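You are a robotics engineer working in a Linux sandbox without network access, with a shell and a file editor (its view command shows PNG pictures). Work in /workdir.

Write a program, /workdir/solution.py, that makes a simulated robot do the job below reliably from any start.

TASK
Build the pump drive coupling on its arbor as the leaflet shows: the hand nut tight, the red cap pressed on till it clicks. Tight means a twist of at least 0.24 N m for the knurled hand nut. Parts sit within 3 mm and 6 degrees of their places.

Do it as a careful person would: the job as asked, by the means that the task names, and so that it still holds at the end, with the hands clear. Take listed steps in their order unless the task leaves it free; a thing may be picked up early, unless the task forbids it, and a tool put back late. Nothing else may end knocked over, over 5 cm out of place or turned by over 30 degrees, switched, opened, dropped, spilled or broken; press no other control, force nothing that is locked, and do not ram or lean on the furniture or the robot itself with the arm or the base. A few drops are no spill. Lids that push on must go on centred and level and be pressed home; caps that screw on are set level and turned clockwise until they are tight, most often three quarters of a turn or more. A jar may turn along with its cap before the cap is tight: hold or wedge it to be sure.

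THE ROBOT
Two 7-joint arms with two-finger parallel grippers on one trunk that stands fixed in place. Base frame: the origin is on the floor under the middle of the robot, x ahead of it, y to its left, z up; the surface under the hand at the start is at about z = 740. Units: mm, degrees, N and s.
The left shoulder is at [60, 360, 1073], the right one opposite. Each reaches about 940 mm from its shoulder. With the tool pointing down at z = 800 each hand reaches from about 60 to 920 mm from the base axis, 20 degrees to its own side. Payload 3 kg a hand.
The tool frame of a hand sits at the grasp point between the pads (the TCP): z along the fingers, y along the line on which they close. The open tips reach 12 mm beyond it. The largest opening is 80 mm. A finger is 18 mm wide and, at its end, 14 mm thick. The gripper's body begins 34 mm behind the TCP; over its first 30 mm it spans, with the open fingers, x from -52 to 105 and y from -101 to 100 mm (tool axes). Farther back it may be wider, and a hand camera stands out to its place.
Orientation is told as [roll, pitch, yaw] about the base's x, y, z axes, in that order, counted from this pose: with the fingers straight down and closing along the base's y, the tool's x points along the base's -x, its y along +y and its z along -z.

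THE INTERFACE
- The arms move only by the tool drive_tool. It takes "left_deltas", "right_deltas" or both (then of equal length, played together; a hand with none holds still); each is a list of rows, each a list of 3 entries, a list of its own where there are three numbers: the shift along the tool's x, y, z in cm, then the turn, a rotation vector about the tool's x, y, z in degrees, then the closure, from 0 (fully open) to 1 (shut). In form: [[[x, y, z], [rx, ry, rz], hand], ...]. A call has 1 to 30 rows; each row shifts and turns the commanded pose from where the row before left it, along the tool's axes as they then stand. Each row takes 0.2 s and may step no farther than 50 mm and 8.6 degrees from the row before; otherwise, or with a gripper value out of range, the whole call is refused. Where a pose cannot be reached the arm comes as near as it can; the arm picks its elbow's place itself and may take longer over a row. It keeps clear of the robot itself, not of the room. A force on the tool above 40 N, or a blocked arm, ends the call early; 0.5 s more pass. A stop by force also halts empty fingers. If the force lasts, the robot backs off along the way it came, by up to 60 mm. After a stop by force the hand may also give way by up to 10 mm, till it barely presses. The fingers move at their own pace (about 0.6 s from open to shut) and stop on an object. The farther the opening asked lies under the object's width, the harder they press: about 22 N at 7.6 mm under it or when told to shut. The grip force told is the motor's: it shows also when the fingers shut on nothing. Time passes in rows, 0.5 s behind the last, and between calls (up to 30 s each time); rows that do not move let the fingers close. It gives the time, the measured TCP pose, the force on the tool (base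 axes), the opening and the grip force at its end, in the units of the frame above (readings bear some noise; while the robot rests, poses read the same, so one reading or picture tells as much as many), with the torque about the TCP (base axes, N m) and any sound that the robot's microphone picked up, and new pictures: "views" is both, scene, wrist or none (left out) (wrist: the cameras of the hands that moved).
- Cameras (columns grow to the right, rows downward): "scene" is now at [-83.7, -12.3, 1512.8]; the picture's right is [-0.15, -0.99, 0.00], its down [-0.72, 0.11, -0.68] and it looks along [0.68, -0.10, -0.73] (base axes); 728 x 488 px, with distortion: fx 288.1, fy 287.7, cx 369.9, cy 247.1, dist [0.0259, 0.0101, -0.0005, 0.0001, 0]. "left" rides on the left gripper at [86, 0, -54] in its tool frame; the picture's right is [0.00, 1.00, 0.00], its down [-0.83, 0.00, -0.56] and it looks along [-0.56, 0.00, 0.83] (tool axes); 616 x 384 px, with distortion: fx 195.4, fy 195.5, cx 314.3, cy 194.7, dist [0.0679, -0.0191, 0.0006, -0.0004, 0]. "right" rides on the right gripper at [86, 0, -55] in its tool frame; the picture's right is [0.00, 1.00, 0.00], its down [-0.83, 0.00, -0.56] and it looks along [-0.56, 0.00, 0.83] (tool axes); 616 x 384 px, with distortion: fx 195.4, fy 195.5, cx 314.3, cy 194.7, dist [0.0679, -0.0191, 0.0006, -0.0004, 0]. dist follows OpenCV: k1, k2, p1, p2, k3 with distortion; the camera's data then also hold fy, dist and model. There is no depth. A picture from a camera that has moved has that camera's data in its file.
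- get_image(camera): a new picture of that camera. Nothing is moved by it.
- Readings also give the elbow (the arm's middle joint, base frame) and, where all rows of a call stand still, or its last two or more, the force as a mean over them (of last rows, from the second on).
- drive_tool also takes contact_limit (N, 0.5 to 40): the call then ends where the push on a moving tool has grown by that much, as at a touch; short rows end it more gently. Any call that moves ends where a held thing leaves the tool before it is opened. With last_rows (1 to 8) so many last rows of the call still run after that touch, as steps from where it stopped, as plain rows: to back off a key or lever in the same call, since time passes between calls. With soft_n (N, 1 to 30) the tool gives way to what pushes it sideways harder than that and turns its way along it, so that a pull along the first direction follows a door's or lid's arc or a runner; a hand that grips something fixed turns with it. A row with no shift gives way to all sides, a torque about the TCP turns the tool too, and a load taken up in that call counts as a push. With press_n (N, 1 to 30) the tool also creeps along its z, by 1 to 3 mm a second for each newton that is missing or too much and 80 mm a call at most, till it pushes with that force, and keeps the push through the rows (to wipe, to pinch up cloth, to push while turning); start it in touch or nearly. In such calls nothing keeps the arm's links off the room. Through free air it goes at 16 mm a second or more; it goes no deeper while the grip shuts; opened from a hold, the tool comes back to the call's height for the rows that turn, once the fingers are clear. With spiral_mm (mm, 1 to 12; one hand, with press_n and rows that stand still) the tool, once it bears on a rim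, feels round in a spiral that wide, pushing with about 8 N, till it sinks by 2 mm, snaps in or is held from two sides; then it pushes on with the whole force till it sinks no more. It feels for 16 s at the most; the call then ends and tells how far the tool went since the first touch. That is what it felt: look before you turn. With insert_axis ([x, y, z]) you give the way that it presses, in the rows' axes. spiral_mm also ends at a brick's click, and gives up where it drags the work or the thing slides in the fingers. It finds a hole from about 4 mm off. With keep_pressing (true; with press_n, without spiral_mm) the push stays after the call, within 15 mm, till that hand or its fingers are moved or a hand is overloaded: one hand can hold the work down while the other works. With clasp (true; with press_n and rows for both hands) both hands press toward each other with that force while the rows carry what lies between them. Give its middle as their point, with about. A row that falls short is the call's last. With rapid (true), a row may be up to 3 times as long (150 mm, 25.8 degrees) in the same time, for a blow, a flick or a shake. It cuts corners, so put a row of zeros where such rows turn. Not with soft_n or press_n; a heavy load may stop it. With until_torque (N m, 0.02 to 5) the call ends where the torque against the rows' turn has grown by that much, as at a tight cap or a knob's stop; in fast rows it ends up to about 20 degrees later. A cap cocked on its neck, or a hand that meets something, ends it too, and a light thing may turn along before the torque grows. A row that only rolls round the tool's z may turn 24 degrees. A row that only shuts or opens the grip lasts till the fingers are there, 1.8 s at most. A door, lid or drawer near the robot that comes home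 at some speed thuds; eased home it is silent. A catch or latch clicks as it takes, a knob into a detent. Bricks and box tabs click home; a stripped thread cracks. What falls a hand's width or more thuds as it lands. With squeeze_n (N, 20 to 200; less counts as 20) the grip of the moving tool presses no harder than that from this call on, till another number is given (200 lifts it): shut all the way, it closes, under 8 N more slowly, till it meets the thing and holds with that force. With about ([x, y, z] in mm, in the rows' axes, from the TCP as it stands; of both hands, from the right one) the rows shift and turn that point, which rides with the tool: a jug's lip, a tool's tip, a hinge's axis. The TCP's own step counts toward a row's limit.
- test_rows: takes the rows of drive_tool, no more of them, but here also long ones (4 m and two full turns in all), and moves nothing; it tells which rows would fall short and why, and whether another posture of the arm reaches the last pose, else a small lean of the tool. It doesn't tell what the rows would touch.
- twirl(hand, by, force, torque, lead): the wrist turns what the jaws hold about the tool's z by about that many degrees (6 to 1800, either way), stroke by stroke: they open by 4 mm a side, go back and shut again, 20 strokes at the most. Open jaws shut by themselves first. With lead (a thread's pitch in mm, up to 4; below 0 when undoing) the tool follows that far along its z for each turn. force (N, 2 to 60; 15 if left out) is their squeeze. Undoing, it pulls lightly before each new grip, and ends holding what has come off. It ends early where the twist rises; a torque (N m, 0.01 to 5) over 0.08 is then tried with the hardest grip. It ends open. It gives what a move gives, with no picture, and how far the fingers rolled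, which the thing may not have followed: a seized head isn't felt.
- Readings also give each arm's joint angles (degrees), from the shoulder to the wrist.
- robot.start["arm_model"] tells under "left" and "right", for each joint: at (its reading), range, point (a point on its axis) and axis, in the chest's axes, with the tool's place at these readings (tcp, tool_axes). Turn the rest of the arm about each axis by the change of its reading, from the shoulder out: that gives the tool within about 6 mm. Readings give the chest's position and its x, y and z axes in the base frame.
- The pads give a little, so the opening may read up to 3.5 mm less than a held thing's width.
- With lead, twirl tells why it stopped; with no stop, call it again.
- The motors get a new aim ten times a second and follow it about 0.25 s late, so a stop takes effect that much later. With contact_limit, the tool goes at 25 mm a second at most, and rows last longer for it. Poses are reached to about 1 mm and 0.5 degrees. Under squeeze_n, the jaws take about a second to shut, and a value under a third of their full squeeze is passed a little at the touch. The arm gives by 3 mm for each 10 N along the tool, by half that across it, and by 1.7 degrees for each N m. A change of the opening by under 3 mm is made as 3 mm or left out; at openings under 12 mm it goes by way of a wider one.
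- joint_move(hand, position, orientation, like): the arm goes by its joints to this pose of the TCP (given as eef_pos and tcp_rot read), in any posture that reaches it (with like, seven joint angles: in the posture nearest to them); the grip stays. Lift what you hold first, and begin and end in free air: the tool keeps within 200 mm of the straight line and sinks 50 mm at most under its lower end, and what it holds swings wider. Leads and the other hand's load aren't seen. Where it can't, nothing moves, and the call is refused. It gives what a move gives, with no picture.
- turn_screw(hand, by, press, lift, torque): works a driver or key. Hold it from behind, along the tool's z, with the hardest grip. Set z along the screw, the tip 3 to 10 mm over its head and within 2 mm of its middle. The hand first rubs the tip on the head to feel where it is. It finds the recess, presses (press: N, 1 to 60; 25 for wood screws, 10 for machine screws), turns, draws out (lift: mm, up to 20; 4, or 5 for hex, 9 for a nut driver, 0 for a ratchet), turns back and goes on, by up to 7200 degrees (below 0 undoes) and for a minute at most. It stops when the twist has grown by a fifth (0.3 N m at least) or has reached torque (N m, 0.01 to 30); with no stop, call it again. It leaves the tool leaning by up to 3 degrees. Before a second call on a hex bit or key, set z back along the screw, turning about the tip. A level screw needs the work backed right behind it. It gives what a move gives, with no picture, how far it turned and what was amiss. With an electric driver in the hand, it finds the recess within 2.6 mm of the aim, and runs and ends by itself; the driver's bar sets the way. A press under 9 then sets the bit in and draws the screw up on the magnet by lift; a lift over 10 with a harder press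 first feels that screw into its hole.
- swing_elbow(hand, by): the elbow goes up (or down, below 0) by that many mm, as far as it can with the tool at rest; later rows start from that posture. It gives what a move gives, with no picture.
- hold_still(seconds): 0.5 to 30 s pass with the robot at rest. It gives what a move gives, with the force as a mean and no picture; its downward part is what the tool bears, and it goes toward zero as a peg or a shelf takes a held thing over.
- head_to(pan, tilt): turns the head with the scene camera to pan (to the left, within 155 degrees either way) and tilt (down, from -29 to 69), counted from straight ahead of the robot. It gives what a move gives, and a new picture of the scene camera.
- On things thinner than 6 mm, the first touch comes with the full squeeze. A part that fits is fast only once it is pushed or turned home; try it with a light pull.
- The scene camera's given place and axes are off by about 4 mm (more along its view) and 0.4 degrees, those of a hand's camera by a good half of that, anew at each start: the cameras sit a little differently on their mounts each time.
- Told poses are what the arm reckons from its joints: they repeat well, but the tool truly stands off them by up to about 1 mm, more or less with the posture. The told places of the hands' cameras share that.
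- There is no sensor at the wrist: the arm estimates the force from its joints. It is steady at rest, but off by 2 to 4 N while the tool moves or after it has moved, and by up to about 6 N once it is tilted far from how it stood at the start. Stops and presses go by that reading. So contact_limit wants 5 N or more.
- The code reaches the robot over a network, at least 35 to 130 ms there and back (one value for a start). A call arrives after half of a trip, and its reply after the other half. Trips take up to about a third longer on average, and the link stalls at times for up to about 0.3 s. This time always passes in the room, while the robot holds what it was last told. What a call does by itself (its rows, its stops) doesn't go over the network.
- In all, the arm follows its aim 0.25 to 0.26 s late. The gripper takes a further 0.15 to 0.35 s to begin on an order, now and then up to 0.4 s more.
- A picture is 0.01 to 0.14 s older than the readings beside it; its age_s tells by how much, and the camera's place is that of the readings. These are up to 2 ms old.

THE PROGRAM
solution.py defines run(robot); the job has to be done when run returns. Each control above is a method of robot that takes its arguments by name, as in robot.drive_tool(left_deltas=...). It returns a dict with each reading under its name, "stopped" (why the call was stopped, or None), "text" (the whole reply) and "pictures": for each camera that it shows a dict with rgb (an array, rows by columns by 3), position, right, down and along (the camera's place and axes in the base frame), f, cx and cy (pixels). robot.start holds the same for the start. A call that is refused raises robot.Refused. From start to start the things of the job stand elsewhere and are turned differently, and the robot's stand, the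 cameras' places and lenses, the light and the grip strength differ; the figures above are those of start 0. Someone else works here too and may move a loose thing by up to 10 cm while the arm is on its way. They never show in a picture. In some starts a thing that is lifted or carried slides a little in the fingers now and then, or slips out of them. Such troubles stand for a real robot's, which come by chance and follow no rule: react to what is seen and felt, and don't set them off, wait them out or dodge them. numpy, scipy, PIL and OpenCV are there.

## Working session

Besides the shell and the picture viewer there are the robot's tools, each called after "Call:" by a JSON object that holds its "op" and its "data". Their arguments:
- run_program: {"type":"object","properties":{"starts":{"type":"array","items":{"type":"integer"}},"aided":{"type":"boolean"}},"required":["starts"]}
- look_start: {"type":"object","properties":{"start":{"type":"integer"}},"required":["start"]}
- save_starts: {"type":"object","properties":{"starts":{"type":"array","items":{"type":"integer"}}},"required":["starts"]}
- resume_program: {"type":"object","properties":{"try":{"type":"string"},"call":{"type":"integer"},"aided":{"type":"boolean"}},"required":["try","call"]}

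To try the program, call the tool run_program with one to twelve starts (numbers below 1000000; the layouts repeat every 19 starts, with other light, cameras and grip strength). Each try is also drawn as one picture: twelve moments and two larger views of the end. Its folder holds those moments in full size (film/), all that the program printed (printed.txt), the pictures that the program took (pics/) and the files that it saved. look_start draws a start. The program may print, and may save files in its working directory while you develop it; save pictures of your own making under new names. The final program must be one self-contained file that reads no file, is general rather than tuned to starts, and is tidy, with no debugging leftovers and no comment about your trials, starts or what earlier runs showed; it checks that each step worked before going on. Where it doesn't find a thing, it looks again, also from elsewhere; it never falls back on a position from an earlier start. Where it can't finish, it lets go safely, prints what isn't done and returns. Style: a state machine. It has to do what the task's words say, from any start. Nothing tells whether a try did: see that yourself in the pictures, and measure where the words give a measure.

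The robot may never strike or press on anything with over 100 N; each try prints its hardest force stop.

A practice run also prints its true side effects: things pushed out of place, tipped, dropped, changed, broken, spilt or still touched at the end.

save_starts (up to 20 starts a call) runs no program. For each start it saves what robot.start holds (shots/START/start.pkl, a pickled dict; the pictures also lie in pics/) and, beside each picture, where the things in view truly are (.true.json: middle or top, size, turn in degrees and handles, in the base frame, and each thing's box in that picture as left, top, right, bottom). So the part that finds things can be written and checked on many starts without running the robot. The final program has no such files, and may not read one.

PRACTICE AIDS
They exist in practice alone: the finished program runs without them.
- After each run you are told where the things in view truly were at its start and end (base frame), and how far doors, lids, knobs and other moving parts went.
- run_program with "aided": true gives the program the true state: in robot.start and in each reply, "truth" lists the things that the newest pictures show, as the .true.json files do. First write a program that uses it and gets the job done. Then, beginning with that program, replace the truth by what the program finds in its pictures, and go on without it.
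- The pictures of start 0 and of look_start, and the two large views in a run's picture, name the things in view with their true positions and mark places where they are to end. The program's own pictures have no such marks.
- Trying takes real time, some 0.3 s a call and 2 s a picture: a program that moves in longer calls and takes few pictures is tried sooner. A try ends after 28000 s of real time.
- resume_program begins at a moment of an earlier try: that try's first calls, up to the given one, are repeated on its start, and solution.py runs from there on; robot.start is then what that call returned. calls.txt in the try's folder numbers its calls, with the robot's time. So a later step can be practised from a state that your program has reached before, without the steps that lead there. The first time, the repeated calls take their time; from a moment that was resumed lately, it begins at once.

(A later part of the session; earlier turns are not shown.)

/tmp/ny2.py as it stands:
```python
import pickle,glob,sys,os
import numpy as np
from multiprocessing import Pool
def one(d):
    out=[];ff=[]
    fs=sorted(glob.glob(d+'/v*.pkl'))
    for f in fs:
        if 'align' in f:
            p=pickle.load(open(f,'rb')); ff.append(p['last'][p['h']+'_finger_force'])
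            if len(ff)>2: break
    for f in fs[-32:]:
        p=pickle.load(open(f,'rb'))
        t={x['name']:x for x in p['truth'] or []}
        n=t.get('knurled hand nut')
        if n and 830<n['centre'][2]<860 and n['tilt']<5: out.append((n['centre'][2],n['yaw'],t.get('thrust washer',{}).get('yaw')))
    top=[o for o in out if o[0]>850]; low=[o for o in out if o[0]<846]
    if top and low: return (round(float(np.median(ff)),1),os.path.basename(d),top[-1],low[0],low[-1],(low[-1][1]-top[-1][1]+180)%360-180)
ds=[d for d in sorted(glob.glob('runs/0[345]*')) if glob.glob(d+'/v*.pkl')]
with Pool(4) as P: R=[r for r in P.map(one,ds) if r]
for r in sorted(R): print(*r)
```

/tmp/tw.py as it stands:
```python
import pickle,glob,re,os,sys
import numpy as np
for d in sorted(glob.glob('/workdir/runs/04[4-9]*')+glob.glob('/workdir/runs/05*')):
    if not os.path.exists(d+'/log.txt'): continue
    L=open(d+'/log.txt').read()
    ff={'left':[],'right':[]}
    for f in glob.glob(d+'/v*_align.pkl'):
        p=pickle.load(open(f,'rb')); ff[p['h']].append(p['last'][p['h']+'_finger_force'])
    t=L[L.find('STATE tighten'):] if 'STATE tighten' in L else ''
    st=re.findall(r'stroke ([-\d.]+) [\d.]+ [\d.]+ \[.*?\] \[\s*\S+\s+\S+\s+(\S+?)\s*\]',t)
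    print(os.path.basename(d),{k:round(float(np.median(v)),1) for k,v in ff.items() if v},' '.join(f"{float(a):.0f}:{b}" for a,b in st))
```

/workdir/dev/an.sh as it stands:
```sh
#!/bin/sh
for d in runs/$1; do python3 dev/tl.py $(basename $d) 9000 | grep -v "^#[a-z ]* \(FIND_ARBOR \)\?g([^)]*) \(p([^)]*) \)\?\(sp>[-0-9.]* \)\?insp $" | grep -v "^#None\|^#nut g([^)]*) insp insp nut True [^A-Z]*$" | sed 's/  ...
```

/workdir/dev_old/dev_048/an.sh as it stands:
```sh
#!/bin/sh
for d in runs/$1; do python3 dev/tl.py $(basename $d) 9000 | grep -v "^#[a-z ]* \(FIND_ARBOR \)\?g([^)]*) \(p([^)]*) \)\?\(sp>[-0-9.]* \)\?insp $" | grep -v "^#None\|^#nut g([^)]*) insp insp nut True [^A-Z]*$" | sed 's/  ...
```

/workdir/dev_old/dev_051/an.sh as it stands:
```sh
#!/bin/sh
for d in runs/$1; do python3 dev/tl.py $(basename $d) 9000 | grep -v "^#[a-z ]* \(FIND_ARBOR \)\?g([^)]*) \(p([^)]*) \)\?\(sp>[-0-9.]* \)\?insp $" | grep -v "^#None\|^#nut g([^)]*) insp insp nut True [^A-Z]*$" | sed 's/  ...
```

Call:
{"op": "run_program", "data": {"starts": [175,93,181,144,155,150,184,176,177,179], "aided": true}}

```text
start 175: the program ran to its end; ended at 915 s after 423 calls; force stops 0; side effects: none; picture: runs/059_start175/film.png
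truly, at the start (base frame, mm): drive pin middle [719.0, 180.0, 762.0], turned -37.0 degrees; coupling bush middle [572.0, -118.0, 757.0], turned -76.0 degrees; drive pin middle [750.0, 131.0, 762.0], turned 53.0 degrees; coupling bush middle [539.0, -266.0, 757.0], turned 163.0 degrees; drive pin middle [658.0, 387.0, 762.0], turned 76.0 degrees; coupling bush middle [757.0, 23.0, 757.0], turned 163.0 degrees; drive pin middle [504.0, 196.0, 762.0], turned 38.0 degrees; coupling bush middle [673.0, -108.0, 757.0], turned -180.0 degrees; square-bore drive hub middle [424.0, 341.0, 753.0], turned 13.0 degrees; spacer collar middle [664.0, 474.0, 745.0], turned 152.0 degrees; pump-side hub middle [449.0, 70.0, 756.0], turned 163.0 degrees; thrust washer middle [649.0, -250.0, 754.0], turned -92.0 degrees; knurled hand nut middle [499.0, -75.0, 748.0], turned 156.0 degrees; thread guard cap middle [668.0, 344.0, 747.0], turned 13.0 degrees; washer stand middle [649.0, -250.0, 746.0], turned -92.0 degrees
truly, at the end (base frame, mm): drive pin middle [609.0, 59.0, 788.0], turned -56.0 degrees; coupling bush middle [661.0, 59.0, 793.0], turned 14.0 degrees; drive pin middle [609.0, 111.0, 788.0], turned -121.0 degrees; coupling bush middle [609.0, 111.0, 793.0], turned -120.0 degrees; drive pin middle [661.0, 112.0, 788.0], turned 146.0 degrees; coupling bush middle [609.0, 59.0, 793.0], turned -167.0 degrees; coupling bush middle [661.0, 112.0, 793.0], turned 22.0 degrees; square-bore drive hub middle [635.0, 85.0, 777.0], turned 0.0 degrees; pump-side hub middle [635.0, 85.0, 816.0], turned -180.0 degrees; thrust washer middle [635.0, 84.0, 834.0], turned 12.0 degrees; knurled hand nut middle [635.0, 85.0, 844.0], turned 71.0 degrees; thread guard cap middle [635.0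, 85.0, 863.0], turned -58.0 degrees
The drive hub could not be taken where it was seen; looking again.
The coupling is built.

start 93: the program ran to its end; ended at 1030 s after 451 calls; force stops 0; side effects: none; picture: runs/059_start93/film.png
truly, at the start (base frame, mm): drive pin middle [638.0, 253.0, 762.0], turned 82.0 degrees; coupling bush middle [685.0, -204.0, 757.0], turned -152.0 degrees; drive pin middle [720.0, -44.0, 762.0], turned 178.0 degrees; coupling bush middle [777.0, -192.0, 757.0], turned -64.0 degrees; drive pin middle [763.0, 58.0, 762.0], turned 113.0 degrees; coupling bush middle [456.0, 131.0, 757.0], turned 170.0 degrees; drive pin middle [752.0, 125.0, 762.0], turned 115.0 degrees; coupling bush middle [764.0, -352.0, 757.0], turned 166.0 degrees; square-bore drive hub middle [376.0, 245.0, 753.0], turned 165.0 degrees; spacer collar middle [798.0, 336.0, 745.0], turned -65.0 degrees; pump-side hub middle [617.0, -72.0, 756.0], turned 11.0 degrees; thrust washer middle [536.0, -203.0, 754.0], turned -123.0 degrees; knurled hand nut middle [834.0, -305.0, 748.0], turned -22.0 degrees; thread guard cap middle [767.0, 182.0, 747.0], turned -9.0 degrees; washer stand middle [536.0, -203.0, 746.0], turned -123.0 degrees; pin rack middle [725.0, 340.0, 750.0], turned -90.0 degrees
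truly, at the end (base frame, mm): coupling bush middle [661.0, 112.0, 793.0], turned 82.0 degrees; drive pin middle [609.0, 112.0, 788.0], turned -162.0 degrees; coupling bush middle [609.0, 59.0, 793.0], turned 17.0 degrees; drive pin middle [609.0, 59.0, 788.0], turned 104.0 degrees; coupling bush middle [662.0, 59.0, 793.0], turned -180.0 degrees; drive pin middle [661.0, 112.0, 788.0], turned -84.0 degrees; coupling bush middle [608.0, 112.0, 793.0], turned -149.0 degrees; square-bore drive hub middle [635.0, 85.0, 777.0], turned 91.0 degrees; pump-side hub middle [635.0, 85.0, 816.0], turned 91.0 degrees; thrust washer middle [635.0, 85.0, 834.0], turned 161.0 degrees; knurled hand nut middle [635.0, 85.0, 844.0], turned -88.0 degrees; thread guard cap middle [635.0, 85.0, 863.0], turned -74.0 degrees
The pin could not be taken where it was seen; looking again.
The coupling is built.

start 181: the program ran to its end; ended at 881 s after 384 calls; force stops 0; side effects: none; picture: runs/059_start181/film.png
truly, at the start (base frame, mm): drive pin middle [583.0, 212.0, 762.0], turned 166.0 degrees; coupling bush middle [544.0, -478.0, 757.0], turned -148.0 degrees; drive pin middle [460.0, 114.0, 762.0], turned 124.0 degrees; coupling bush middle [765.0, -173.0, 757.0], turned -26.0 degrees; drive pin middle [768.0, -44.0, 762.0], turned -138.0 degrees; coupling bush middle [760.0, -410.0, 757.0], turned 132.0 degrees; drive pin middle [608.0, 61.0, 762.0], turned 136.0 degrees; coupling bush middle [736.0, -467.0, 757.0], turned 122.0 degrees; square-bore drive hub middle [471.0, -72.0, 753.0], turned -95.0 degrees; spacer collar middle [538.0, 191.0, 745.0], turned -89.0 degrees; pump-side hub middle [678.0, -282.0, 756.0], turned -161.0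 degrees; thrust washer middle [610.0, -447.0, 754.0], turned -91.0 degrees; knurled hand nut middle [566.0, -254.0, 748.0], turned 36.0 degrees; thread guard cap middle [498.0, 274.0, 747.0], turned -100.0 degrees; washer stand middle [610.0, -447.0, 746.0], turned -91.0 degrees; inlet dust cap middle [565.0, 460.0, 748.0], turned -90.0 degrees
truly, at the end (base frame, mm): coupling bush middle [661.0, -89.0, 793.0], turned -149.0 degrees; drive pin middle [660.0, -142.0, 788.0], turned 12.0 degrees; coupling bush middle [609.0, -141.0, 793.0], turned -57.0 degrees; drive pin middle [609.0, -88.0, 788.0], turned 161.0 degrees; coupling bush middle [609.0, -88.0, 793.0], turned 148.0 degrees; drive pin middle [662.0, -89.0, 788.0], turned 62.0 degrees; coupling bush middle [661.0, -141.0, 793.0], turned 31.0 degrees; square-bore drive hub middle [635.0, -115.0, 777.0], turned -91.0 degrees; pump-side hub middle [635.0, -115.0, 816.0], turned -180.0 degrees; thrust washer middle [636.0, -115.0, 834.0], turned 14.0 degrees; knurled hand nut middle [635.0, -115.0, 844.0], turned -14.0 degrees; thread guard cap middle [635.0, -115.0, 863.0], turned 169.0 degrees
The coupling is built.

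start 144: the program ran to its end; ended at 863 s after 401 calls; force stops 0; side effects: none; picture: runs/059_start144/film.png
truly, at the start (base frame, mm): drive pin middle [704.0, -29.0, 762.0], turned 41.0 degrees; coupling bush middle [769.0, -358.0, 757.0], turned 140.0 degrees; drive pin middle [470.0, 168.0, 762.0], turned 115.0 degrees; coupling bush middle [488.0, -398.0, 757.0], turned -65.0 degrees; drive pin middle [479.0, 120.0, 762.0], turned 13.0 degrees; coupling bush middle [548.0, -100.0, 757.0], turned -122.0 degrees; drive pin middle [743.0, -39.0, 762.0], turned -3.0 degrees; coupling bush middle [634.0, -130.0, 757.0], turned -106.0 degrees; square-bore drive hub middle [612.0, 173.0, 753.0], turned -67.0 degrees; spacer collar middle [536.0, 297.0, 745.0], turned -18.0 degrees; pump-side hub middle [701.0, -240.0, 756.0], turned 91.0 degrees; thrust washer middle [600.0, -324.0, 754.0], turned -89.0 degrees; knurled hand nut middle [706.0, -382.0, 748.0], turned 7.0 degrees; thread guard cap middle [447.0, -50.0, 747.0], turned -125.0 degrees; washer stand middle [600.0, -324.0, 746.0], turned -89.0 degrees; pin rack middle [725.0, 240.0, 750.0], turned -90.0 degrees
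truly, at the end (base frame, mm): drive pin middle [609.0, -41.0, 788.0], turned 65.0 degrees; coupling bush middle [609.0, -41.0, 793.0], turned 157.0 degrees; drive pin middle [661.0, -41.0, 788.0], turned -14.0 degrees; coupling bush middle [661.0, -41.0, 793.0], turned -135.0 degrees; drive pin middle [661.0, 11.0, 788.0], turned 114.0 degrees; coupling bush middle [661.0, 11.0, 793.0], turned -71.0 degrees; drive pin middle [610.0, 11.0, 788.0], turned -12.0 degrees; coupling bush middle [609.0, 11.0, 793.0], turned -88.0 degrees; square-bore drive hub middle [635.0, -15.0, 777.0], turned -90.0 degrees; spacer collar middle [635.0, -15.0, 795.0], turned -88.0 degrees; pump-side hub middle [635.0, -15.0, 816.0], turned 91.0 degrees; knurled hand nut middle [635.0, -15.0, 844.0], turned -21.0 degrees; thread guard cap middle [635.0, -15.0, 863.0], turned -129.0 degrees
The coupling is built.

start 155: the program ran to its end; ended at 1053 s after 480 calls; force stops 0; side effects: none; picture: runs/059_start155/film.png
truly, at the start (base frame, mm): drive pin middle [632.0, 63.0, 762.0], turned -21.0 degrees; coupling bush middle [772.0, -164.0, 757.0], turned -131.0 degrees; drive pin middle [701.0, 61.0, 762.0], turned -102.0 degrees; coupling bush middle [708.0, -290.0, 757.0], turned 6.0 degrees; drive pin middle [574.0, 355.0, 762.0], turned 177.0 degrees; coupling bush middle [795.0, -344.0, 757.0], turned 18.0 degrees; drive pin middle [631.0, 101.0, 762.0], turned 66.0 degrees; coupling bush middle [791.0, -412.0, 757.0], turned -135.0 degrees; square-bore drive hub middle [524.0, 30.0, 753.0], turned 54.0 degrees; spacer collar middle [543.0, 244.0, 745.0], turned 135.0 degrees; pump-side hub middle [515.0, -211.0, 756.0], turned -157.0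 degrees; thrust washer middle [702.0, -420.0, 754.0], turned -76.0 degrees; knurled hand nut middle [743.0, -227.0, 748.0], turned 120.0 degrees; thread guard cap middle [665.0, 132.0, 747.0], turned -151.0 degrees; washer stand middle [702.0, -420.0, 746.0], turned -76.0 degrees; pin rack middle [775.0, 190.0, 750.0], turned -90.0 degrees
truly, at the end (base frame, mm): coupling bush middle [659.0, -91.0, 793.0], turned -51.0 degrees; drive pin middle [659.0, -38.0, 788.0], turned -135.0 degrees; coupling bush middle [711.0, -91.0, 793.0], turned -118.0 degrees; drive pin middle [712.0, -39.0, 788.0], turned -103.0 degrees; coupling bush middle [659.0, -38.0, 793.0], turned 31.0 degrees; drive pin middle [659.0, -91.0, 788.0], turned 77.0 degrees; coupling bush middle [711.0, -39.0, 793.0], turned -172.0 degrees; square-bore drive hub middle [685.0, -65.0, 777.0], turned -1.0 degrees; pump-side hub middle [685.0, -65.0, 816.0], turned -89.0 degrees; thrust washer middle [685.0, -64.0, 834.0], turned -171.0 degrees; knurled hand nut middle [685.0, -65.0, 844.0], turned 76.0 degrees; thread guard cap middle [685.0, -65.0, 863.0], turned -143.0 degrees
The drive hub could not be taken where it was seen; looking again.
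The washer has slipped out of the fingers; looking for it.
The coupling is built.

start 150: the program ran to its end; ended at 1129 s after 507 calls; force stops 0; side effects: none; picture: runs/059_start150/film.png
truly, at the start (base frame, mm): drive pin middle [638.0, 253.0, 762.0], turned 82.0 degrees; coupling bush middle [685.0, -204.0, 757.0], turned -152.0 degrees; drive pin middle [720.0, -44.0, 762.0], turned 178.0 degrees; coupling bush middle [777.0, -193.0, 757.0], turned -64.0 degrees; drive pin middle [763.0, 58.0, 762.0], turned 113.0 degrees; coupling bush middle [456.0, 131.0, 757.0], turned 170.0 degrees; drive pin middle [752.0, 125.0, 762.0], turned 115.0 degrees; coupling bush middle [764.0, -353.0, 757.0], turned 166.0 degrees; square-bore drive hub middle [377.0, 244.0, 753.0], turned 165.0 degrees; spacer collar middle [798.0, 336.0, 745.0], turned -65.0 degrees; pump-side hub middle [617.0, -72.0, 756.0], turned 11.0 degrees; thrust washer middle [536.0, -204.0, 754.0], turned -123.0 degrees; knurled hand nut middle [834.0, -306.0, 748.0], turned -22.0 degrees; thread guard cap middle [767.0, 181.0, 747.0], turned -9.0 degrees; washer stand middle [536.0, -204.0, 746.0], turned -123.0 degrees; pin rack middle [725.0, 340.0, 750.0], turned -90.0 degrees
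truly, at the end (base frame, mm): coupling bush middle [661.0, 112.0, 793.0], turned 82.0 degrees; drive pin middle [609.0, 111.0, 788.0], turned 168.0 degrees; coupling bush middle [610.0, 58.0, 793.0], turned -13.0 degrees; drive pin middle [609.0, 59.0, 788.0], turned 112.0 degrees; coupling bush middle [662.0, 60.0, 793.0], turned -179.0 degrees; drive pin middle [661.0, 112.0, 788.0], turned -76.0 degrees; coupling bush middle [608.0, 111.0, 793.0], turned -133.0 degrees; square-bore drive hub middle [635.0, 85.0, 777.0], turned 90.0 degrees; pump-side hub middle [635.0, 85.0, 816.0], turned 2.0 degrees; thrust washer middle [635.0, 86.0, 834.0], turned -133.0 degrees; knurled hand nut middle [635.0, 85.0, 844.0], turned -73.0 degrees; thread guard cap middle [635.0, 85.0, 863.0], turned -74.0 degrees
The pump hub could not be taken where it was seen; looking again.
The washer has slipped out of the fingers; looking for it.
The nut has slipped out of the fingers; looking for it.
The nut has slipped out of the fingers; looking for it.
The coupling is built.

start 184: the program ran to its end; ended at 1153 s after 492 calls; force stops 0; side effects: none; picture: runs/059_start184/film.png
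truly, at the start (base frame, mm): drive pin middle [604.0, 165.0, 762.0], turned -94.0 degrees; coupling bush middle [652.0, -508.0, 757.0], turned 112.0 degrees; drive pin middle [724.0, 254.0, 762.0], turned -11.0 degrees; coupling bush middle [836.0, -330.0, 757.0], turned -161.0 degrees; drive pin middle [703.0, 51.0, 762.0], turned 105.0 degrees; coupling bush middle [663.0, -424.0, 757.0], turned 119.0 degrees; drive pin middle [944.0, 265.0, 762.0], turned 176.0 degrees; coupling bush middle [856.0, -451.0, 757.0], turned -130.0 degrees; square-bore drive hub middle [521.0, 38.0, 753.0], turned 163.0 degrees; spacer collar middle [686.0, 386.0, 745.0], turned 132.0 degrees; pump-side hub middle [740.0, -214.0, 756.0], turned -129.0 degrees; thrust washer middle [498.0, -351.0, 754.0], turned -74.0 degrees; knurled hand nut middle [798.0, -49.0, 748.0], turned 24.0 degrees; thread guard cap middle [847.0, 76.0, 747.0], turned 50.0 degrees; washer stand middle [498.0, -351.0, 746.0], turned -74.0 degrees; inlet dust cap middle [615.0, 510.0, 748.0], turned -90.0 degrees
truly, at the end (base frame, mm): drive pin middle [711.0, -91.0, 788.0], turned 28.0 degrees; coupling bush middle [711.0, -39.0, 793.0], turned 143.0 degrees; drive pin middle [659.0, -39.0, 788.0], turned 139.0 degrees; coupling bush middle [659.0, -39.0, 793.0], turned -166.0 degrees; drive pin middle [711.0, -39.0, 788.0], turned -116.0 degrees; coupling bush middle [711.0, -91.0, 793.0], turned 50.0 degrees; drive pin middle [555.0, -128.0, 746.0], turned -77.0 degrees; coupling bush middle [659.0, -91.0, 793.0], turned 77.0 degrees; square-bore drive hub middle [685.0, -65.0, 777.0], turned 180.0 degrees; pump-side hub middle [685.0, -65.0, 816.0], turned -90.0 degrees; knurled hand nut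 middle [685.0, -65.0, 844.0], turned -177.0 degrees; thread guard cap middle [685.0, -65.0, 863.0], turned 82.0 degrees
The drive hub could not be taken where it was seen; looking again.
The coupling is built.

start 176: the program ran to its end; ended at 900 s after 391 calls; force stops 0; side effects: none; picture: runs/059_start176/film.png
truly, at the start (base frame, mm): drive pin middle [679.0, 366.0, 762.0], turned -130.0 degrees; coupling bush middle [741.0, -248.0, 757.0], turned -156.0 degrees; drive pin middle [740.0, 118.0, 762.0], turned 80.0 degrees; coupling bush middle [783.0, -197.0, 757.0], turned -94.0 degrees; drive pin middle [745.0, -123.0, 762.0], turned 57.0 degrees; coupling bush middle [633.0, -435.0, 757.0], turned 70.0 degrees; drive pin middle [745.0, -41.0, 762.0], turned 15.0 degrees; coupling bush middle [737.0, -411.0, 757.0], turned -102.0 degrees; square-bore drive hub middle [577.0, 214.0, 753.0], turned 35.0 degrees; spacer collar middle [524.0, -41.0, 745.0], turned 164.0 degrees; pump-side hub middle [616.0, -214.0, 756.0], turned 163.0 degrees; thrust washer middle [582.0, -361.0, 754.0], turned -92.0 degrees; knurled hand nut middle [461.0, -113.0, 748.0], turned 132.0 degrees; thread guard cap middle [759.0, 56.0, 747.0], turned -173.0 degrees; washer stand middle [582.0, -361.0, 746.0], turned -92.0 degrees; pin rack middle [725.0, 240.0, 750.0], turned -90.0 degrees
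truly, at the end (base frame, mm): drive pin middle [661.0, 11.0, 788.0], turned -58.0 degrees; coupling bush middle [608.0, 10.0, 793.0], turned -63.0 degrees; drive pin middle [609.0, -42.0, 788.0], turned 60.0 degrees; coupling bush middle [609.0, -42.0, 793.0], turned 102.0 degrees; coupling bush middle [662.0, -41.0, 793.0], turned -15.0 degrees; drive pin middle [608.0, 11.0, 788.0], turned -12.0 degrees; coupling bush middle [661.0, 12.0, 793.0], turned -120.0 degrees; square-bore drive hub middle [635.0, -15.0, 777.0], turned 1.0 degrees; pump-side hub middle [635.0, -15.0, 816.0], turned -179.0 degrees; thrust washer middle [635.0, -16.0, 834.0], turned -18.0 degrees; knurled hand nut middle [635.0, -15.0, 844.0], turned 29.0 degrees; thread guard cap middle [635.0, -15.0, 863.0], turned 122.0 degrees
The collar could not be taken where it was seen; looking again.
The coupling is built.

start 177: the program ran to its end; ended at 960 s after 425 calls; force stops 0; side effects: none; picture: runs/059_start177/film.png
truly, at the start (base frame, mm): drive pin middle [650.0, 279.0, 762.0], turned -104.0 degrees; coupling bush middle [543.0, 19.0, 757.0], turned 41.0 degrees; drive pin middle [765.0, 6.0, 762.0], turned 105.0 degrees; coupling bush middle [531.0, -52.0, 757.0], turned -46.0 degrees; drive pin middle [822.0, 208.0, 762.0], turned -9.0 degrees; coupling bush middle [711.0, -275.0, 757.0], turned 63.0 degrees; drive pin middle [490.0, -62.0, 762.0], turned -140.0 degrees; coupling bush middle [804.0, -374.0, 757.0], turned 0.0 degrees; square-bore drive hub middle [614.0, 135.0, 753.0], turned -87.0 degrees; spacer collar middle [482.0, 1.0, 745.0], turned 98.0 degrees; pump-side hub middle [575.0, -215.0, 756.0], turned 72.0 degrees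; thrust washer middle [545.0, -347.0, 754.0], turned -73.0 degrees; knurled hand nut middle [752.0, -196.0, 748.0], turned -91.0 degrees; thread guard cap middle [578.0, 232.0, 747.0], turned -81.0 degrees; washer stand middle [545.0, -347.0, 746.0], turned -73.0 degrees; pin rack middle [725.0, 190.0, 750.0], turned -90.0 degrees
truly, at the end (base frame, mm): drive pin middle [608.0, -90.0, 788.0], turned -175.0 degrees; coupling bush middle [610.0, -38.0, 793.0], turned 35.0 degrees; coupling bush middle [608.0, -91.0, 793.0], turned -31.0 degrees; drive pin middle [610.0, -38.0, 788.0], turned -39.0 degrees; coupling bush middle [661.0, -92.0, 793.0], turned -17.0 degrees; drive pin middle [662.0, -39.0, 788.0], turned -121.0 degrees; coupling bush middle [662.0, -39.0, 793.0], turned -38.0 degrees; square-bore drive hub middle [635.0, -65.0, 777.0], turned 88.0 degrees; pump-side hub middle [635.0, -65.0, 816.0], turned 89.0 degrees; thrust washer middle [635.0, -65.0, 834.0], turned -19.0 degrees; knurled hand nut middle [635.0, -65.0, 844.0], turned -109.0 degrees; thread guard cap middle [635.0, -65.0, 863.0], turned -93.0 degrees
The pin could not be taken where it was seen; looking again.
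The coupling is built.

start 179: the program ran to its end; ended at 1051 s after 464 calls; force stops 0; side effects: none; picture: runs/059_start179/film.png
truly, at the start (base frame, mm): drive pin middle [892.0, 210.0, 762.0], turned 112.0 degrees; coupling bush middle [781.0, -26.0, 757.0], turned -125.0 degrees; drive pin middle [674.0, 110.0, 762.0], turned -8.0 degrees; coupling bush middle [725.0, -18.0, 757.0], turned 39.0 degrees; drive pin middle [516.0, 276.0, 762.0], turned -106.0 degrees; coupling bush middle [494.0, -100.0, 757.0], turned 15.0 degrees; drive pin middle [628.0, 92.0, 762.0], turned -161.0 degrees; coupling bush middle [688.0, -462.0, 757.0], turned 98.0 degrees; square-bore drive hub middle [488.0, 144.0, 753.0], turned 108.0 degrees; spacer collar middle [539.0, -23.0, 745.0], turned 11.0 degrees; pump-side hub middle [694.0, -284.0, 756.0], turned 29.0 degrees; thrust washer middle [487.0, -377.0, 754.0], turned -53.0 degrees; knurled hand nut middle [512.0, -218.0, 748.0], turned -158.0 degrees; thread guard cap middle [592.0, 87.0, 747.0], turned 140.0 degrees; washer stand middle [487.0, -377.0, 746.0], turned -53.0 degrees; pin rack middle [725.0, 190.0, 750.0], turned -90.0 degrees
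truly, at the end (base frame, mm): drive pin middle [609.0, -91.0, 788.0], turned 132.0 degrees; coupling bush middle [609.0, -39.0, 793.0], turned -140.0 degrees; coupling bush middle [609.0, -91.0, 793.0], turned 110.0 degrees; drive pin middle [609.0, -38.0, 788.0], turned 78.0 degrees; coupling bush middle [661.0, -91.0, 793.0], turned -73.0 degrees; drive pin middle [661.0, -38.0, 788.0], turned 67.0 degrees; coupling bush middle [661.0, -39.0, 793.0], turned 88.0 degrees; square-bore drive hub middle [635.0, -64.0, 777.0], turned 0.0 degrees; pump-side hub middle [635.0, -65.0, 816.0], turned 91.0 degrees; thrust washer middle [635.0, -65.0, 834.0], turned 12.0 degrees; knurled hand nut middle [635.0, -65.0, 844.0], turned 161.0 degrees; thread guard cap middle [635.0, -65.0, 863.0], turned 134.0 degrees
The pin has slipped out of the fingers; looking for it.
The coupling is built.
```

```bash
cd /workdir; dev/an.sh '059*' 900; python3 /tmp/tw.py | grep ^059; sed -i "s#runs/0\[345\]\*#runs/059*#" /tmp/ny2.py; python3 /tmp/ny2.py; grep -il crack runs/059*/log.txt
```

```text
059_start144 
#pin g(l y-70 t15 c9) close(0.49 e[-1.0, 1.2, -0.5]) insp 
#pin g(r y160 t15 c11) close(0.52 e[-2.3, -1.4, -0.5]) insp 
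059_start150 
#bush g(r y90 t30 c10) p(t30) ih([0.68 1.52 -19.75] -0.09 0.78 79 err [-1.3 -0.2 0.2] tilt 1) insp 
#pump hub g(l y-150 t30 c13) close(0.12 e[69.2, -12.1, -0.4]) MISS SURVEY g(l y-120 t45 c12) p(t45) sp>0.3 insp 
#washer g(r y150 t0 c11) drop RECOVER LOST SURVEY STUDY st(l0 0.78 e[-1.5 0.1 -0.2] t0) g(l y-90 t0 c13) insp 
#nut g(r y50 t0 c6) drop RECOVER LOST SURVEY STUDY elbow refused [796.53 -272.73 860.] 100.62 0.0 elbow refused [796.53 -272.73 930.] 100.62 0.0 elbow refused [811.28 -351.35 860.] 100.62 0.0 elbow refused [811.28 -351.35 930.] 100.62 0.0 st(l0 0.86 e[-1.5 0. -0.1] t0) g(r y60 t0 c3) drop LOST SURVEY STUDY elbow refused [795.3 -271.98 860.] 100.7 0.0 elbow refused [795.3 -271.98 930.] 100.7 0.0 elbow refused [810.15 -350.59 860.] 100.7 0.0 elbow refused [810.15 -350.59 930.] 100.7 0.0 st(l0 0.87 e[-1.5 -0.5 -0.1] t0) g(r y60 t0 c3) insp insp nut True [0.12 -0.52 94.88] 0.71 err [-2. 0.6 -1.4] tilt 0 
#cap g(l y-10 t0 c4) off [-0.1 -0.3 -3.7] 4.03 insp 
059_start155 
#drive hub FIND_ARBOR g(l y-100 t45 c14) close(0.13 e[-24.4, -60.4, -0.2]) MISS SURVEY g(l y-100 t45 c15) p(t45) insp 
#bush g(r y130 t15 c17) sp>-1.1 off [-2.1 2.8 -5.] 6.81 insp 
#washer g(r y10 t0 c10) drop RECOVER LOST insp(z4.83 s0.16 n284 t[0.0]) SURVEY STUDY st(l0 0.79 e[-1.6 1.2 -0.2] t0) g(r y140 t0 c13) insp 
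#cap g(l y-70 t0 c6) off [0.4 -0.2 -5.3] 5.42 insp 
059_start175 
#drive hub FIND_ARBOR g(l y-90 t45 c12) close(0.09 e[-55.9, 8.5, -0.4]) MISS SURVEY g(l y-90 t45 c12) p(t45) insp 
#cap g(l y0 t0 c3) off [-0.3 -0.2 -5.5] 5.51 insp 
059_start176 
#collar g(r y20 t0 c14) close(0.0 e[-5.5, -73.1, -0.1]) MISS SURVEY g(l y-10 t0 c14) insp 
#pin g(r y140 t15 c10) ih([4.03 0.45 -3.15] 0.06 0.74 32 err [3.1 -1.3 -1.9] tilt 0) insp 
#cap g(l y-10 t0 c8) sp>2.6 sp>1.4 insp 
059_start177 
#pin g(r y180 t15 c13) close(0.33 e[-0.5, -0.6, -0.5]) MISS SURVEY g(r y180 t15 c13) ih([5.13 -0.03 -1.13] -0.14 0.73 31 err [3.5 -1.5 -1.1] tilt 0) sp>-0.8 insp 
059_start179 
#pin g(l y-60 t15 c9) drop RECOVER LOST SURVEY s(0.6 e4 t90) T(pin [578, 80, 746] 90) g(l y-180 t15 c22) ih([4.77 0.53 -23.72] -0.0 0.64 38 err [-2.6 -1.6 -3.3] tilt 0) sp>-3.6 insp 
#pin STUDY st(l90 0.54 e[1.6 -0.4 -0.1] t90) g(l y-157 t-22 c153) STAGE set down [411.54 18.8 755.41] -224.14 -21.9 STUDY st(l90 0.73 e[-0.9 0.5 -0.1] t90) g(r y46 t45 c17) p(t-45) insp 
#cap g(l y-70 t0 c4) off [0.5 -1. -4.7] 4.97 insp 
059_start181 
#pin g(r y180 t15 c11) close(0.43 e[-3.6, -0.3, -0.5]) ih([-1.04 2. -3.01] 0.15 0.62 48 err [-3.1 1.9 -3.3] tilt 1) sp>-2.6 insp 
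#bush g(r y50 t15 c10) ih([-1.34 -1.81 -16.27] 0.19 0.66 95 err [-4.5 0.1 5.4] tilt 4) sp>4.5 sp>0.3 off [-1.5 -0.6 -3.8] 4.93 insp 
#bush g(r y30 t0 c17) ih([5.7 0.39 -0.78] 0.01 0.74 82 err [-2.9 -0.9 -1.3] tilt 0) insp 
#cap g(l y-60 t15 c7) off [-0.5 -0.3 -5.3] 5.46 insp 
059_start184 
#drive hub FIND_ARBOR g(r y100 t45 c14) close(0.05 e[84.6, -61.4, -0.1]) MISS SURVEY g(r y100 t45 c14) p(t45) insp 
#pin g(l y-200 t45 c31) close(0.55 e[3.4, -0.7, -0.5]) p(t45) ih([-1.57 0.46 3.64] 0.2 0.77 30 err [5.3 2.6 3.4] tilt 0) sp>12.3 ih([-4.8 1.87 -20.58] -0.09 0.55 31 err [10.5 3.3 -17.7] tilt 2) insp 
#bush g(r y140 t15 c18) sp>43.6 sp>42.9 sp>42.9 STAGE off [-2.01 -5.53 -1.61] 6.9 set down [399.11 -0.77 763.01] 46.64 14.79 STUDY st(l0 0.94 e[1.5 -0.3 -0.5] t0) g(l y-90 t30 c11) p(t30) sp>43.7 insp 
#cap g(l y-180 t30 c16) p(t30) off [-1.4 -0.3 -4.6] 5.02 insp 
059_start93 
#pin g(l y-150 t15 c12) close(0.25 e[-0.6, 1.6, -0.5]) MISS SURVEY g(l y-140 t15 c13) close(0.54 e[0.8, -0.0, -0.5]) insp 
#bush g(l y-190 t30 c18) p(t30) insp(z2.82 s0.86 n81 t[0.0]) 
059_start144 {'left': 21.0, 'right': 21.0} 150:0.1 143:0.38 144:0.39 144:0.06 9:-0.1 12:-0.03
059_start150 {'left': 24.1, 'right': 23.9} 150:-0.09 144:0.14 144:0.15 8:0.01 13:0.29
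059_start155 {'left': 21.3, 'right': 21.1} 150:0.21 144:0.18 144:0.19 144:0.03 28:0.21 2:0.26
059_start175 {'left': 21.0, 'right': 21.0} 150:-0.04 144:0.23 144:-0.1 144:0.05 13:-0.07 17:0.
059_start176 {'left': 26.1, 'right': 26.2} 150:0. 144:-0.16 144:-0.2 1:-0.61 2:-0.34
059_start177 {'left': 29.9, 'right': 30.1} 150:0.11 143:0.04 2:0.32 7:0.08
059_start179 {'left': 37.0, 'right': 37.0} 150:0.6 1:0.05 7:0.25
059_start181 {'left': 20.9, 'right': 20.9} 150:0.24 144:-0.07 144:0.16 144:0.13 1:0. 70:0.18 3:-0.05
059_start184 {'left': 24.9, 'right': 25.0} 150:0.07 144:0.31 144:0.3 10:0.34 15:0.07
059_start93 {'left': 20.8, 'right': 20.9} 150:0.16 144:0.02 144:-0.06 144:0.01 7:-0.05 -0:-0.02
20.5 059_start93 (854.0, -27.0, 163.0) (844.0, -88.0, 161.0) (844.0, -88.0, 161.0) -61.0
20.9 059_start175 (854.0, 121.0, 13.0) (844.0, 71.0, 12.0) (844.0, 71.0, 12.0) -50.0
21.0 059_start144 (854.0, 13.0, 15.0) (844.0, -21.0, 14.0) (844.0, -21.0, 14.0) -34.0
21.0 059_start181 (854.0, 21.0, 15.0) (844.0, -14.0, 14.0) (844.0, -14.0, 14.0) -35.0
21.3 059_start155 (854.0, 105.0, -170.0) (844.0, 76.0, -171.0) (844.0, 76.0, -171.0) -29.0
24.1 059_start150 (854.0, -22.0, -131.0) (844.0, -73.0, -133.0) (844.0, -73.0, -133.0) -51.0
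25.2 059_start184 (854.0, -122.0, 20.0) (844.0, -177.0, 18.0) (844.0, -177.0, 18.0) -55.0
26.2 059_start176 (854.0, 87.0, -16.0) (844.0, 29.0, -18.0) (844.0, 29.0, -18.0) -58.0
30.3 059_start177 (854.0, -56.0, -17.0) (844.0, -109.0, -19.0) (844.0, -109.0, -19.0) -53.0
37.0 059_start179 (854.0, -172.0, 13.0) (844.0, 161.0, 12.0) (844.0, 161.0, 12.0) -27.0
```

```bash
cd /workdir; grep -n "STATE\|DROP\|inspect\|TILT" runs/059_start184/log.txt | head -150
```

```text
1:STATE find_arbor drive hub 0.0
10:STATE calibrate drive hub 35.2
19:STATE take_stock drive hub 70.0
37:STATE choose drive hub 70.0
39:STATE approach drive hub 70.0
46:STATE miss drive hub 94.5
47:STATE survey drive hub 97.1
56:STATE take_stock drive hub 127.1
74:STATE choose drive hub 127.1
77:STATE approach drive hub 114.5
83:STATE grip drive hub 151.1
85:STATE carry drive hub 156.6
87:STATE align drive hub 160.9
91:STATE insert drive hub 164.6
94:STATE release drive hub 175.2
95:STATE inspect drive hub 178.3
99:  inspect [-0.44  1.    0.53] 1.06 0.81 203 err [1.  1.  0.9] tilt 0 yaw 0.9
100:STATE choose collar 178.3
102:STATE approach collar 143.9
110:STATE grip collar 192.1
112:STATE carry collar 197.0
114:STATE align collar 203.4
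118:STATE insert collar 207.3
124:STATE release collar 217.4
125:STATE inspect collar 220.6
129:  inspect [-0.02 -0.3   0.53] 0.04 0.75 40 err [0.6 0.  0.9] tilt 0
130:STATE choose pin 220.6
132:STATE approach pin 186.0
140:STATE grip pin 240.2
142:STATE carry pin 244.6
144:STATE align pin 254.8
149:STATE insert pin 262.1
156:STATE release pin 268.3
157:STATE inspect pin 271.2
161:  inspect [-0.44 -0.55  0.7 ] 0.02 0.83 23 err [1.3 0.2 0. ] tilt 0
162:STATE choose pin 271.2
164:STATE approach pin 230.9
173:STATE grip pin 285.3
175:STATE carry pin 289.8
177:STATE align pin 297.9
182:STATE insert pin 305.0
184:STATE release pin 307.4
185:STATE inspect pin 310.4
189:  inspect [-0.41  0.25 -1.  ] 0.0 0.73 25 err [ 0.3  0.9 -1.2] tilt 0
190:STATE choose pin 310.4
192:STATE approach pin 310.4
200:STATE grip pin 318.0
202:STATE carry pin 322.7
204:STATE align pin 332.1
209:STATE insert pin 339.2
216:STATE release pin 350.7
217:STATE inspect pin 353.9
230:  inspect [ 1.51 -0.45 -0.39] -0.16 0.77 145 err [ 0.8 -0.1 -0.3] tilt 0
231:STATE choose pin 385.2
233:STATE approach pin 363.1
240:STATE grip pin 405.1
242:STATE carry pin 409.6
244:STATE align pin 415.9
249:STATE insert pin 422.4
258:STATE align pin 444.0
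265:STATE insert pin 449.0
268:STATE release pin 456.9
269:STATE inspect pin 459.9
282:  inspect [-0.09  0.39  0.02] 0.02 0.53 167 err [ 11.3   4.1 -10.1] tilt 0
283:STATE choose bush 489.5
286:STATE approach bush 501.3
297:STATE grip bush 509.4
299:STATE carry bush 513.8
301:STATE align bush 518.8
306:STATE insert bush 524.8
308:STATE release bush 528.8
309:STATE inspect bush 531.9
313:  inspect [-0.55 -0.17  0.75] -0.02 1.0 37 err [1.2 0.3 0.4] tilt 0
314:STATE choose bush 531.9
316:STATE approach bush 531.9
324:STATE grip bush 540.5
326:STATE carry bush 544.9
328:STATE align bush 550.1
333:STATE insert bush 556.2
335:STATE release bush 560.5
336:STATE inspect bush 563.7
340:  inspect [ 0.16 -0.2  -0.18] 0.0 0.76 37 err [ 2.1  0.2 -0.5] tilt 0
341:STATE choose bush 563.7
343:STATE approach bush 563.7
350:STATE grip bush 572.4
352:STATE carry bush 576.9
354:STATE align bush 581.4
359:STATE insert bush 587.3
361:STATE release bush 591.1
362:STATE inspect bush 594.1
366:  inspect [0.66 0.04 0.62] -0.05 0.95 56 err [1.  0.7 0.6] tilt 0
367:STATE choose bush 594.1
369:STATE approach bush 594.1
374:STATE grip bush 601.9
376:STATE carry bush 606.6
378:STATE align bush 611.5
383:STATE insert bush 617.5
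392:STATE align bush 638.3
397:STATE insert bush 641.1
406:STATE align bush 662.2
411:STATE insert bush 664.9
420:STATE align bush 686.2
421:STATE stage bush 686.2
424:STATE choose bush 699.4
425:STATE study bush 699.4
431:STATE choose bush 723.4
433:STATE approach bush 467.6
438:STATE grip bush 741.1
440:STATE carry bush 746.0
442:STATE align bush 750.7
447:STATE insert bush 756.6
456:STATE align bush 778.0
461:STATE insert bush 780.8
463:STATE release bush 784.8
464:STATE inspect bush 787.7
468:  inspect [ 0.29  0.03 -0.08] 0.0 0.96 56 err [-0.4 -0.1  0. ] tilt 0
469:STATE choose pump hub 787.7
471:STATE approach pump hub 734.7
477:STATE grip pump hub 804.0
479:STATE carry pump hub 809.7
481:STATE align pump hub 813.8
485:STATE insert pump hub 817.7
487:STATE take_up_play pump hub 825.1
489:STATE release pump hub 826.2
490:STATE inspect pump hub 829.4
494:  inspect [-0.22  0.43  0.2 ] 1.84 0.83 292 err [0.9 0.5 0.1] tilt 0 yaw 0.0
495:STATE choose washer 829.4
497:STATE approach washer 829.4
503:STATE grip washer 839.9
505:STATE carry washer 844.3
507:STATE align washer 849.9
511:STATE insert washer 854.0
515:STATE release washer 859.0
516:STATE inspect washer 862.0
520:  inspect [ 0.29 -0.37  0.  ] 0.02 0.87 39 err [ 1.8 -0.1  0.1] tilt 0
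521:STATE choose nut 862.0
523:STATE approach nut 862.0
529:STATE grip nut 870.5
531:STATE carry nut 875.5
533:STATE align nut 883.0
537:STATE insert nut 887.4
539:STATE release nut 890.8
540:STATE inspect nut 894.3
544:  inspect [ 0.05 -0.53  1.35] 0.0 0.83 84 err [ 2.  -0.4  2.1] tilt 0
545:STATE screw nut 894.3
556:STATE tighten nut 1064.6
560:STATE check_nut nut 1096.9
568:  inspect [-0.11  0.19  0.58] 0.11 0.83 76 err [1.7 0.1 0.8] tilt 0
570:STATE choose cap 1111.7
572:STATE approach cap 796.5
```

```bash
cd /workdir; sed -n 231,283p runs/059_start184/log.txt | cut -c1-420; sed -n 376,464p runs/059_start184/log.txt | cut -c1-300; ls runs/059_start184 | head -150 | tr '\n' ' '
```

```text
STATE choose pin 385.2
  grasp left [945.77 265.71 782.84] -200.0 45 o 34.0 tip 28 0.0 0 0 sk 0.0 cost 30.53 q3 14.7
STATE approach pin 363.1
   pic 177
   nb cap [-1.09  0.67 -0.  ] 1.0 23
   nb pin [-3.12  0.72  0.  ] 0.58 36
   nb pin rack [0. 0. 0.] 0.0 0
   pic 179
  close [-0.38 -0.7  -0.01] 0.0 0.55 54 err [ 3.4 -0.7 -0.5] tilt 0
STATE grip pin 405.1
  width 11.2 held [-29.26   0.    31.86]
STATE carry pin 409.6
  put -150 45.2 0.0 cost 3.13
STATE align pin 415.9
   pic 186
  register [-0.73 -0.67  0.  ] 0.82 219
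  inhand [-1.57  0.46  3.64] 0.2 0.77 30 err [5.3 2.6 3.4] tilt 0
  host [0.26 0.62 0.03] -0.0 0.91 91
STATE insert pin 422.4
   [188] stopped in row 7 (left hand): F changed by as much as was asked; ..
  down 13.2 [ 0.5 -0.5  1.1] [-0.03 -0.2 ]
   [189] stopped in row 3 (left hand): F changed by as much as was asked; ..
  down 13.2 [ 0.2 -0.5  1.4] [-0.13 -0.5 ]
   [190] the left tool went since the first touch: [3.1, 0.5, -1.0]
  spiral 12.3 [-0.4  2.   7.2] [3.44 0.14]
   [191] stopped in row 4 (left hand): F changed by as much as was asked; ..
  down 12.6 [-0.7 -0.6  0.2] [ 2.92 -0.65]
STATE align pin 444.0
   pic 193
  register [ 0.25 -0.02 -0.2 ] 0.82 223
  doubt [-8.21  1.52 14.92] 0.73
   pic 195
  inhand [ -4.8    1.87 -20.58] -0.09 0.55 31 err [ 10.5   3.3 -17.7] tilt 2
  host [-0.05 -0.2   0.01] -0.0 0.84 104
STATE insert pin 449.0
   [198] stopped in row 4 (left hand): F changed by as much as was asked; ..
  down -7.8 [-0.4 -1.5  1. ] [-0.04 -0.39]
STATE release pin 456.9
STATE inspect pin 459.9
   pic 201
  register [-0.41 -0.03  0.08] 0.82 191
  seat 1 0.65 36
   pic 206
   pic 209
   pic 212
   pic 215
  register [ 0.3   0.38 -0.44] 0.74 276
  register [ 0.26 -0.3   0.28] 0.82 233
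  register [-0.39  1.04 -0.  ] 0.88 191
  register [-0.42 -0.88 -0.16] 0.93 285
  seat 5 0.53 167
  inspect [-0.09  0.39  0.02] 0.02 0.53 167 err [ 11.3   4.1 -10.1] tilt 0
STATE choose bush 489.5
STATE carry bush 606.6
  put 195 14.9 4.0 cost 9.91
STATE align bush 611.5
   pic 281
  register [ 0.15 -0.83 -0.06] 0.81 227
  inhand [0.81 0.16 0.15] -0.01 0.78 78 err [ 0.5 -0.4 -0.7] tilt 0
  host [-0.    0.03 -0.  ] -0.0 0.42 19
STATE insert bush 617.5
   [283] stopped in row 4 (right hand): F changed by as much as was asked; ..
  down 43.7 [-1.4 -1.8  1.7] [0.44 0.43]
   [284] stopped in row 3 (right hand): F changed by as much as was asked; ..
  down 43.5 [-1.5 -2.   3.3] [1.14 0.63]
   [285] the right tool went since the first touch: [2.8, 0.1, -0.1]
  spiral 43.6 [-3.  -1.2  8.9] [4.04 0.84]
   [286] stopped in row 3 (right hand): F changed by as much as was asked; ..
  down 42.6 [-2.1  0.6  2.4] [ 3.34 -0.08]
STATE align bush 638.3
   pic 288
  register [-0.07  0.01 -0.05] 0.79 230
  inhand [ 0.29 -0.26 -0.46] 0.06 0.79 79 err [-0.4 -0.7 -0.9] tilt 1
  host [-0.06  0.19 -0.  ] 0.0 0.47 23
STATE insert bush 641.1
   [290] stopped in row 4 (right hand): F changed by as much as was asked; ..
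  down 43.1 [-3.   0.6  1.6] [0.33 0.3 ]
   [291] stopped in row 3 (right hand): F changed by as much as was asked; ..
  down 43.1 [-1.6 -0.9  1. ] [0.33 0.6 ]
   [292] the right tool went since the first touch: [-0.4, -2.8, -0.1]
  spiral 42.9 [-1.1  0.1  9.4] [-0.49 -1.79]
   [293] stopped in row 3 (right hand): F changed by as much as was asked; ..
  down 43.1 [-2.6 -0.7  3.9] [-0.5  -1.95]
STATE align bush 662.2
   pic 295
  register [0.1  0.06 0.07] 0.78 228
  inhand [-0.01 -0.01  0.14] 0.06 0.8 78 err [-0.3 -0.1 -0.9] tilt 1
  host [ 0.01 -0.04  0.  ] 0.0 0.45 20
STATE insert bush 664.9
   [297] stopped in row 4 (right hand): F changed by as much as was asked; ..
  down 43.1 [-1.6 -2.   2.1] [0.98 0.4 ]
   [298] stopped in row 3 (right hand): F changed by as much as was asked; ..
  down 43.1 [-0.2 -1.5  2.6] [0.68 0.4 ]
   [299] the right tool went since the first touch: [0.2, -2.1, -0.2]
  spiral 42.9 [-1.3  0.1  8.5] [ 0.43 -1.63]
   [300] stopped in row 3 (right hand): F changed by as much as was asked; ..
  down 43.2 [-0.3 -2.7  2.7] [-0.18 -1.49]
STATE align bush 686.2
STATE stage bush 686.2
  off [-2.01 -5.53 -1.61] 6.9
  set down [399.11  -0.77 763.01] 46.64 14.79
STATE choose bush 699.4
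STATE study bush 699.4
   pic 309
   pic 312
   pic 315
   pic 318
  study [ 2.31  1.12 -0.21] 0 [0. 0. 1.] 0.94 err [ 1.5 -0.3 -0.5] tilt 0
STATE choose bush 723.4
  grasp left [402.53   0.68 763.88] -90.0 30 o 45.0 tip 9 0.0 0 0 sk 0.0 cost 10.58 q3 0.8
STATE approach bush 467.6
   pic 323
   nb bush [-1.07 -0.68 -0.  ] 0.95 55
   pic 325
  close [-1.21 -0.7   0.03] 0.0 0.94 93 err [ 0.3 -1.  -0.5] tilt 0
STATE grip bush 741.1
  width 23.8 held [-11.82   0.    20.52]
STATE carry bush 746.0
  put -150 29.9 4.0 cost 5.15
STATE align bush 750.7
   pic 332
  register [0.37 0.26 0.06] 0.77 207
  inhand [-0.14  0.09  0.44] -0.15 0.72 78 err [-0.3  0.4 -0.5] tilt 0
  host [0. 0. 0.] 0.0 0.0 0
STATE insert bush 756.6
   [334] stopped in row 5 (left hand): F changed by as much as was asked; ..
  down 43.7 [-0.9 -2.2  3.1] [ 0.62 -0.81]
   [335] stopped in row 4 (left hand): F changed by as much as was asked; ..
  down 43.7 [-0.8 -1.8  3.2] [ 0.22 -1.11]
   [336] the left tool went since the first touch: [1.5, 0.2, 0.0]
  spiral 43.7 [ 0.  -1.7  7.2] [ 2.19 -0.53]
   [337] stopped in row 4 (left hand): F changed by as much as was asked; ..
  down 42.6 [-1.  -0.9 -0.3] [ 2.25 -0.36]
STATE align bush 778.0
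   pic 339
  register [ 0.17 -0.01  0.04] 0.82 206
  inhand [ 0.29 -0.12 -0.51] -0.1 0.76 78 err [-0.3  0.2 -0.5] tilt 0
  host [ 0.12 -0.19  0.  ] -0.0 0.88 8
STATE insert bush 780.8
  down 5.7 [-1.2 -0.2  1.9] [0.06 0.18]
STATE release bush 784.8
STATE inspect bush 787.7
calls.txt film film.png log.txt pics printed.txt solution.py v004_r_.pkl v006_r_.pkl v008_r_.pkl v010_r_.pkl v013_l_.pkl v015_l_.pkl v017_l_.pkl v019_l_.pkl v021_l_.pkl v023_l_.pkl v025_l_.pkl v029_r_.pkl v031_r_.pkl v033_r_.pkl v036_r_.pkl v038_r_.pkl v041_r_sv.pkl v043_r_sv.pkl v045_r_sv.pkl v047_r_sv.pkl v050_l_sv.pkl v052_l_sv.pkl v054_l_sv.pkl v056_l_sv.pkl v061_r_.pkl v063_r_.pkl v070_r_align.pkl v076_r_.pkl v080_l_.pkl v082_l_.pkl v089_l_align.pkl v096_l_.pkl v101_r_.pkl v103_r_.pkl v111_r_align.pkl v118_r_.pkl v122_l_.pkl v124_l_.pkl v132_l_align.pkl v137_l_.pkl v140_l_.pkl v142_l_.pkl v150_l_align.pkl v157_l_.pkl v162_r_.pkl v165_r_.pkl v168_r_.pkl v171_r_.pkl v177_l_.pkl v179_l_.pkl v186_l_align.pkl v193_l_align.pkl v195_l_clear.pkl v201_l_.pkl v206_r_.pkl v209_r_.pkl v212_r_.pkl v215_r_.pkl v221_r_.pkl v223_r_.pkl v230_r_align.pkl v235_r_.pkl v238_r_.pkl v240_r_.pkl v247_r_align.pkl v252_r_.pkl v255_r_.pkl v257_r_.pkl v264_r_align.pkl v269_r_.pkl v272_r_.pkl v274_r_.pkl v281_r_align.pkl v288_r_align.pkl v295_r_align.pkl v309_r_st.pkl v312_r_st.pkl v315_r_st.pkl v318_r_st.pkl v323_l_.pkl v325_l_.pkl v332_l_align.pkl v339_l_align.pkl v344_l_.pkl v348_r_.pkl v350_r_.pkl v357_r_align.pkl v364_r_.pkl v367_r_.pkl v369_r_.pkl v376_r_align.pkl v382_r_.pkl v385_r_.pkl v387_r_.pkl v395_r_align.pkl v400_r_.pkl v472_r_.pkl v476_l_.pkl v478_l_.pkl v485_l_align.pkl v491_l_.pkl 
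```

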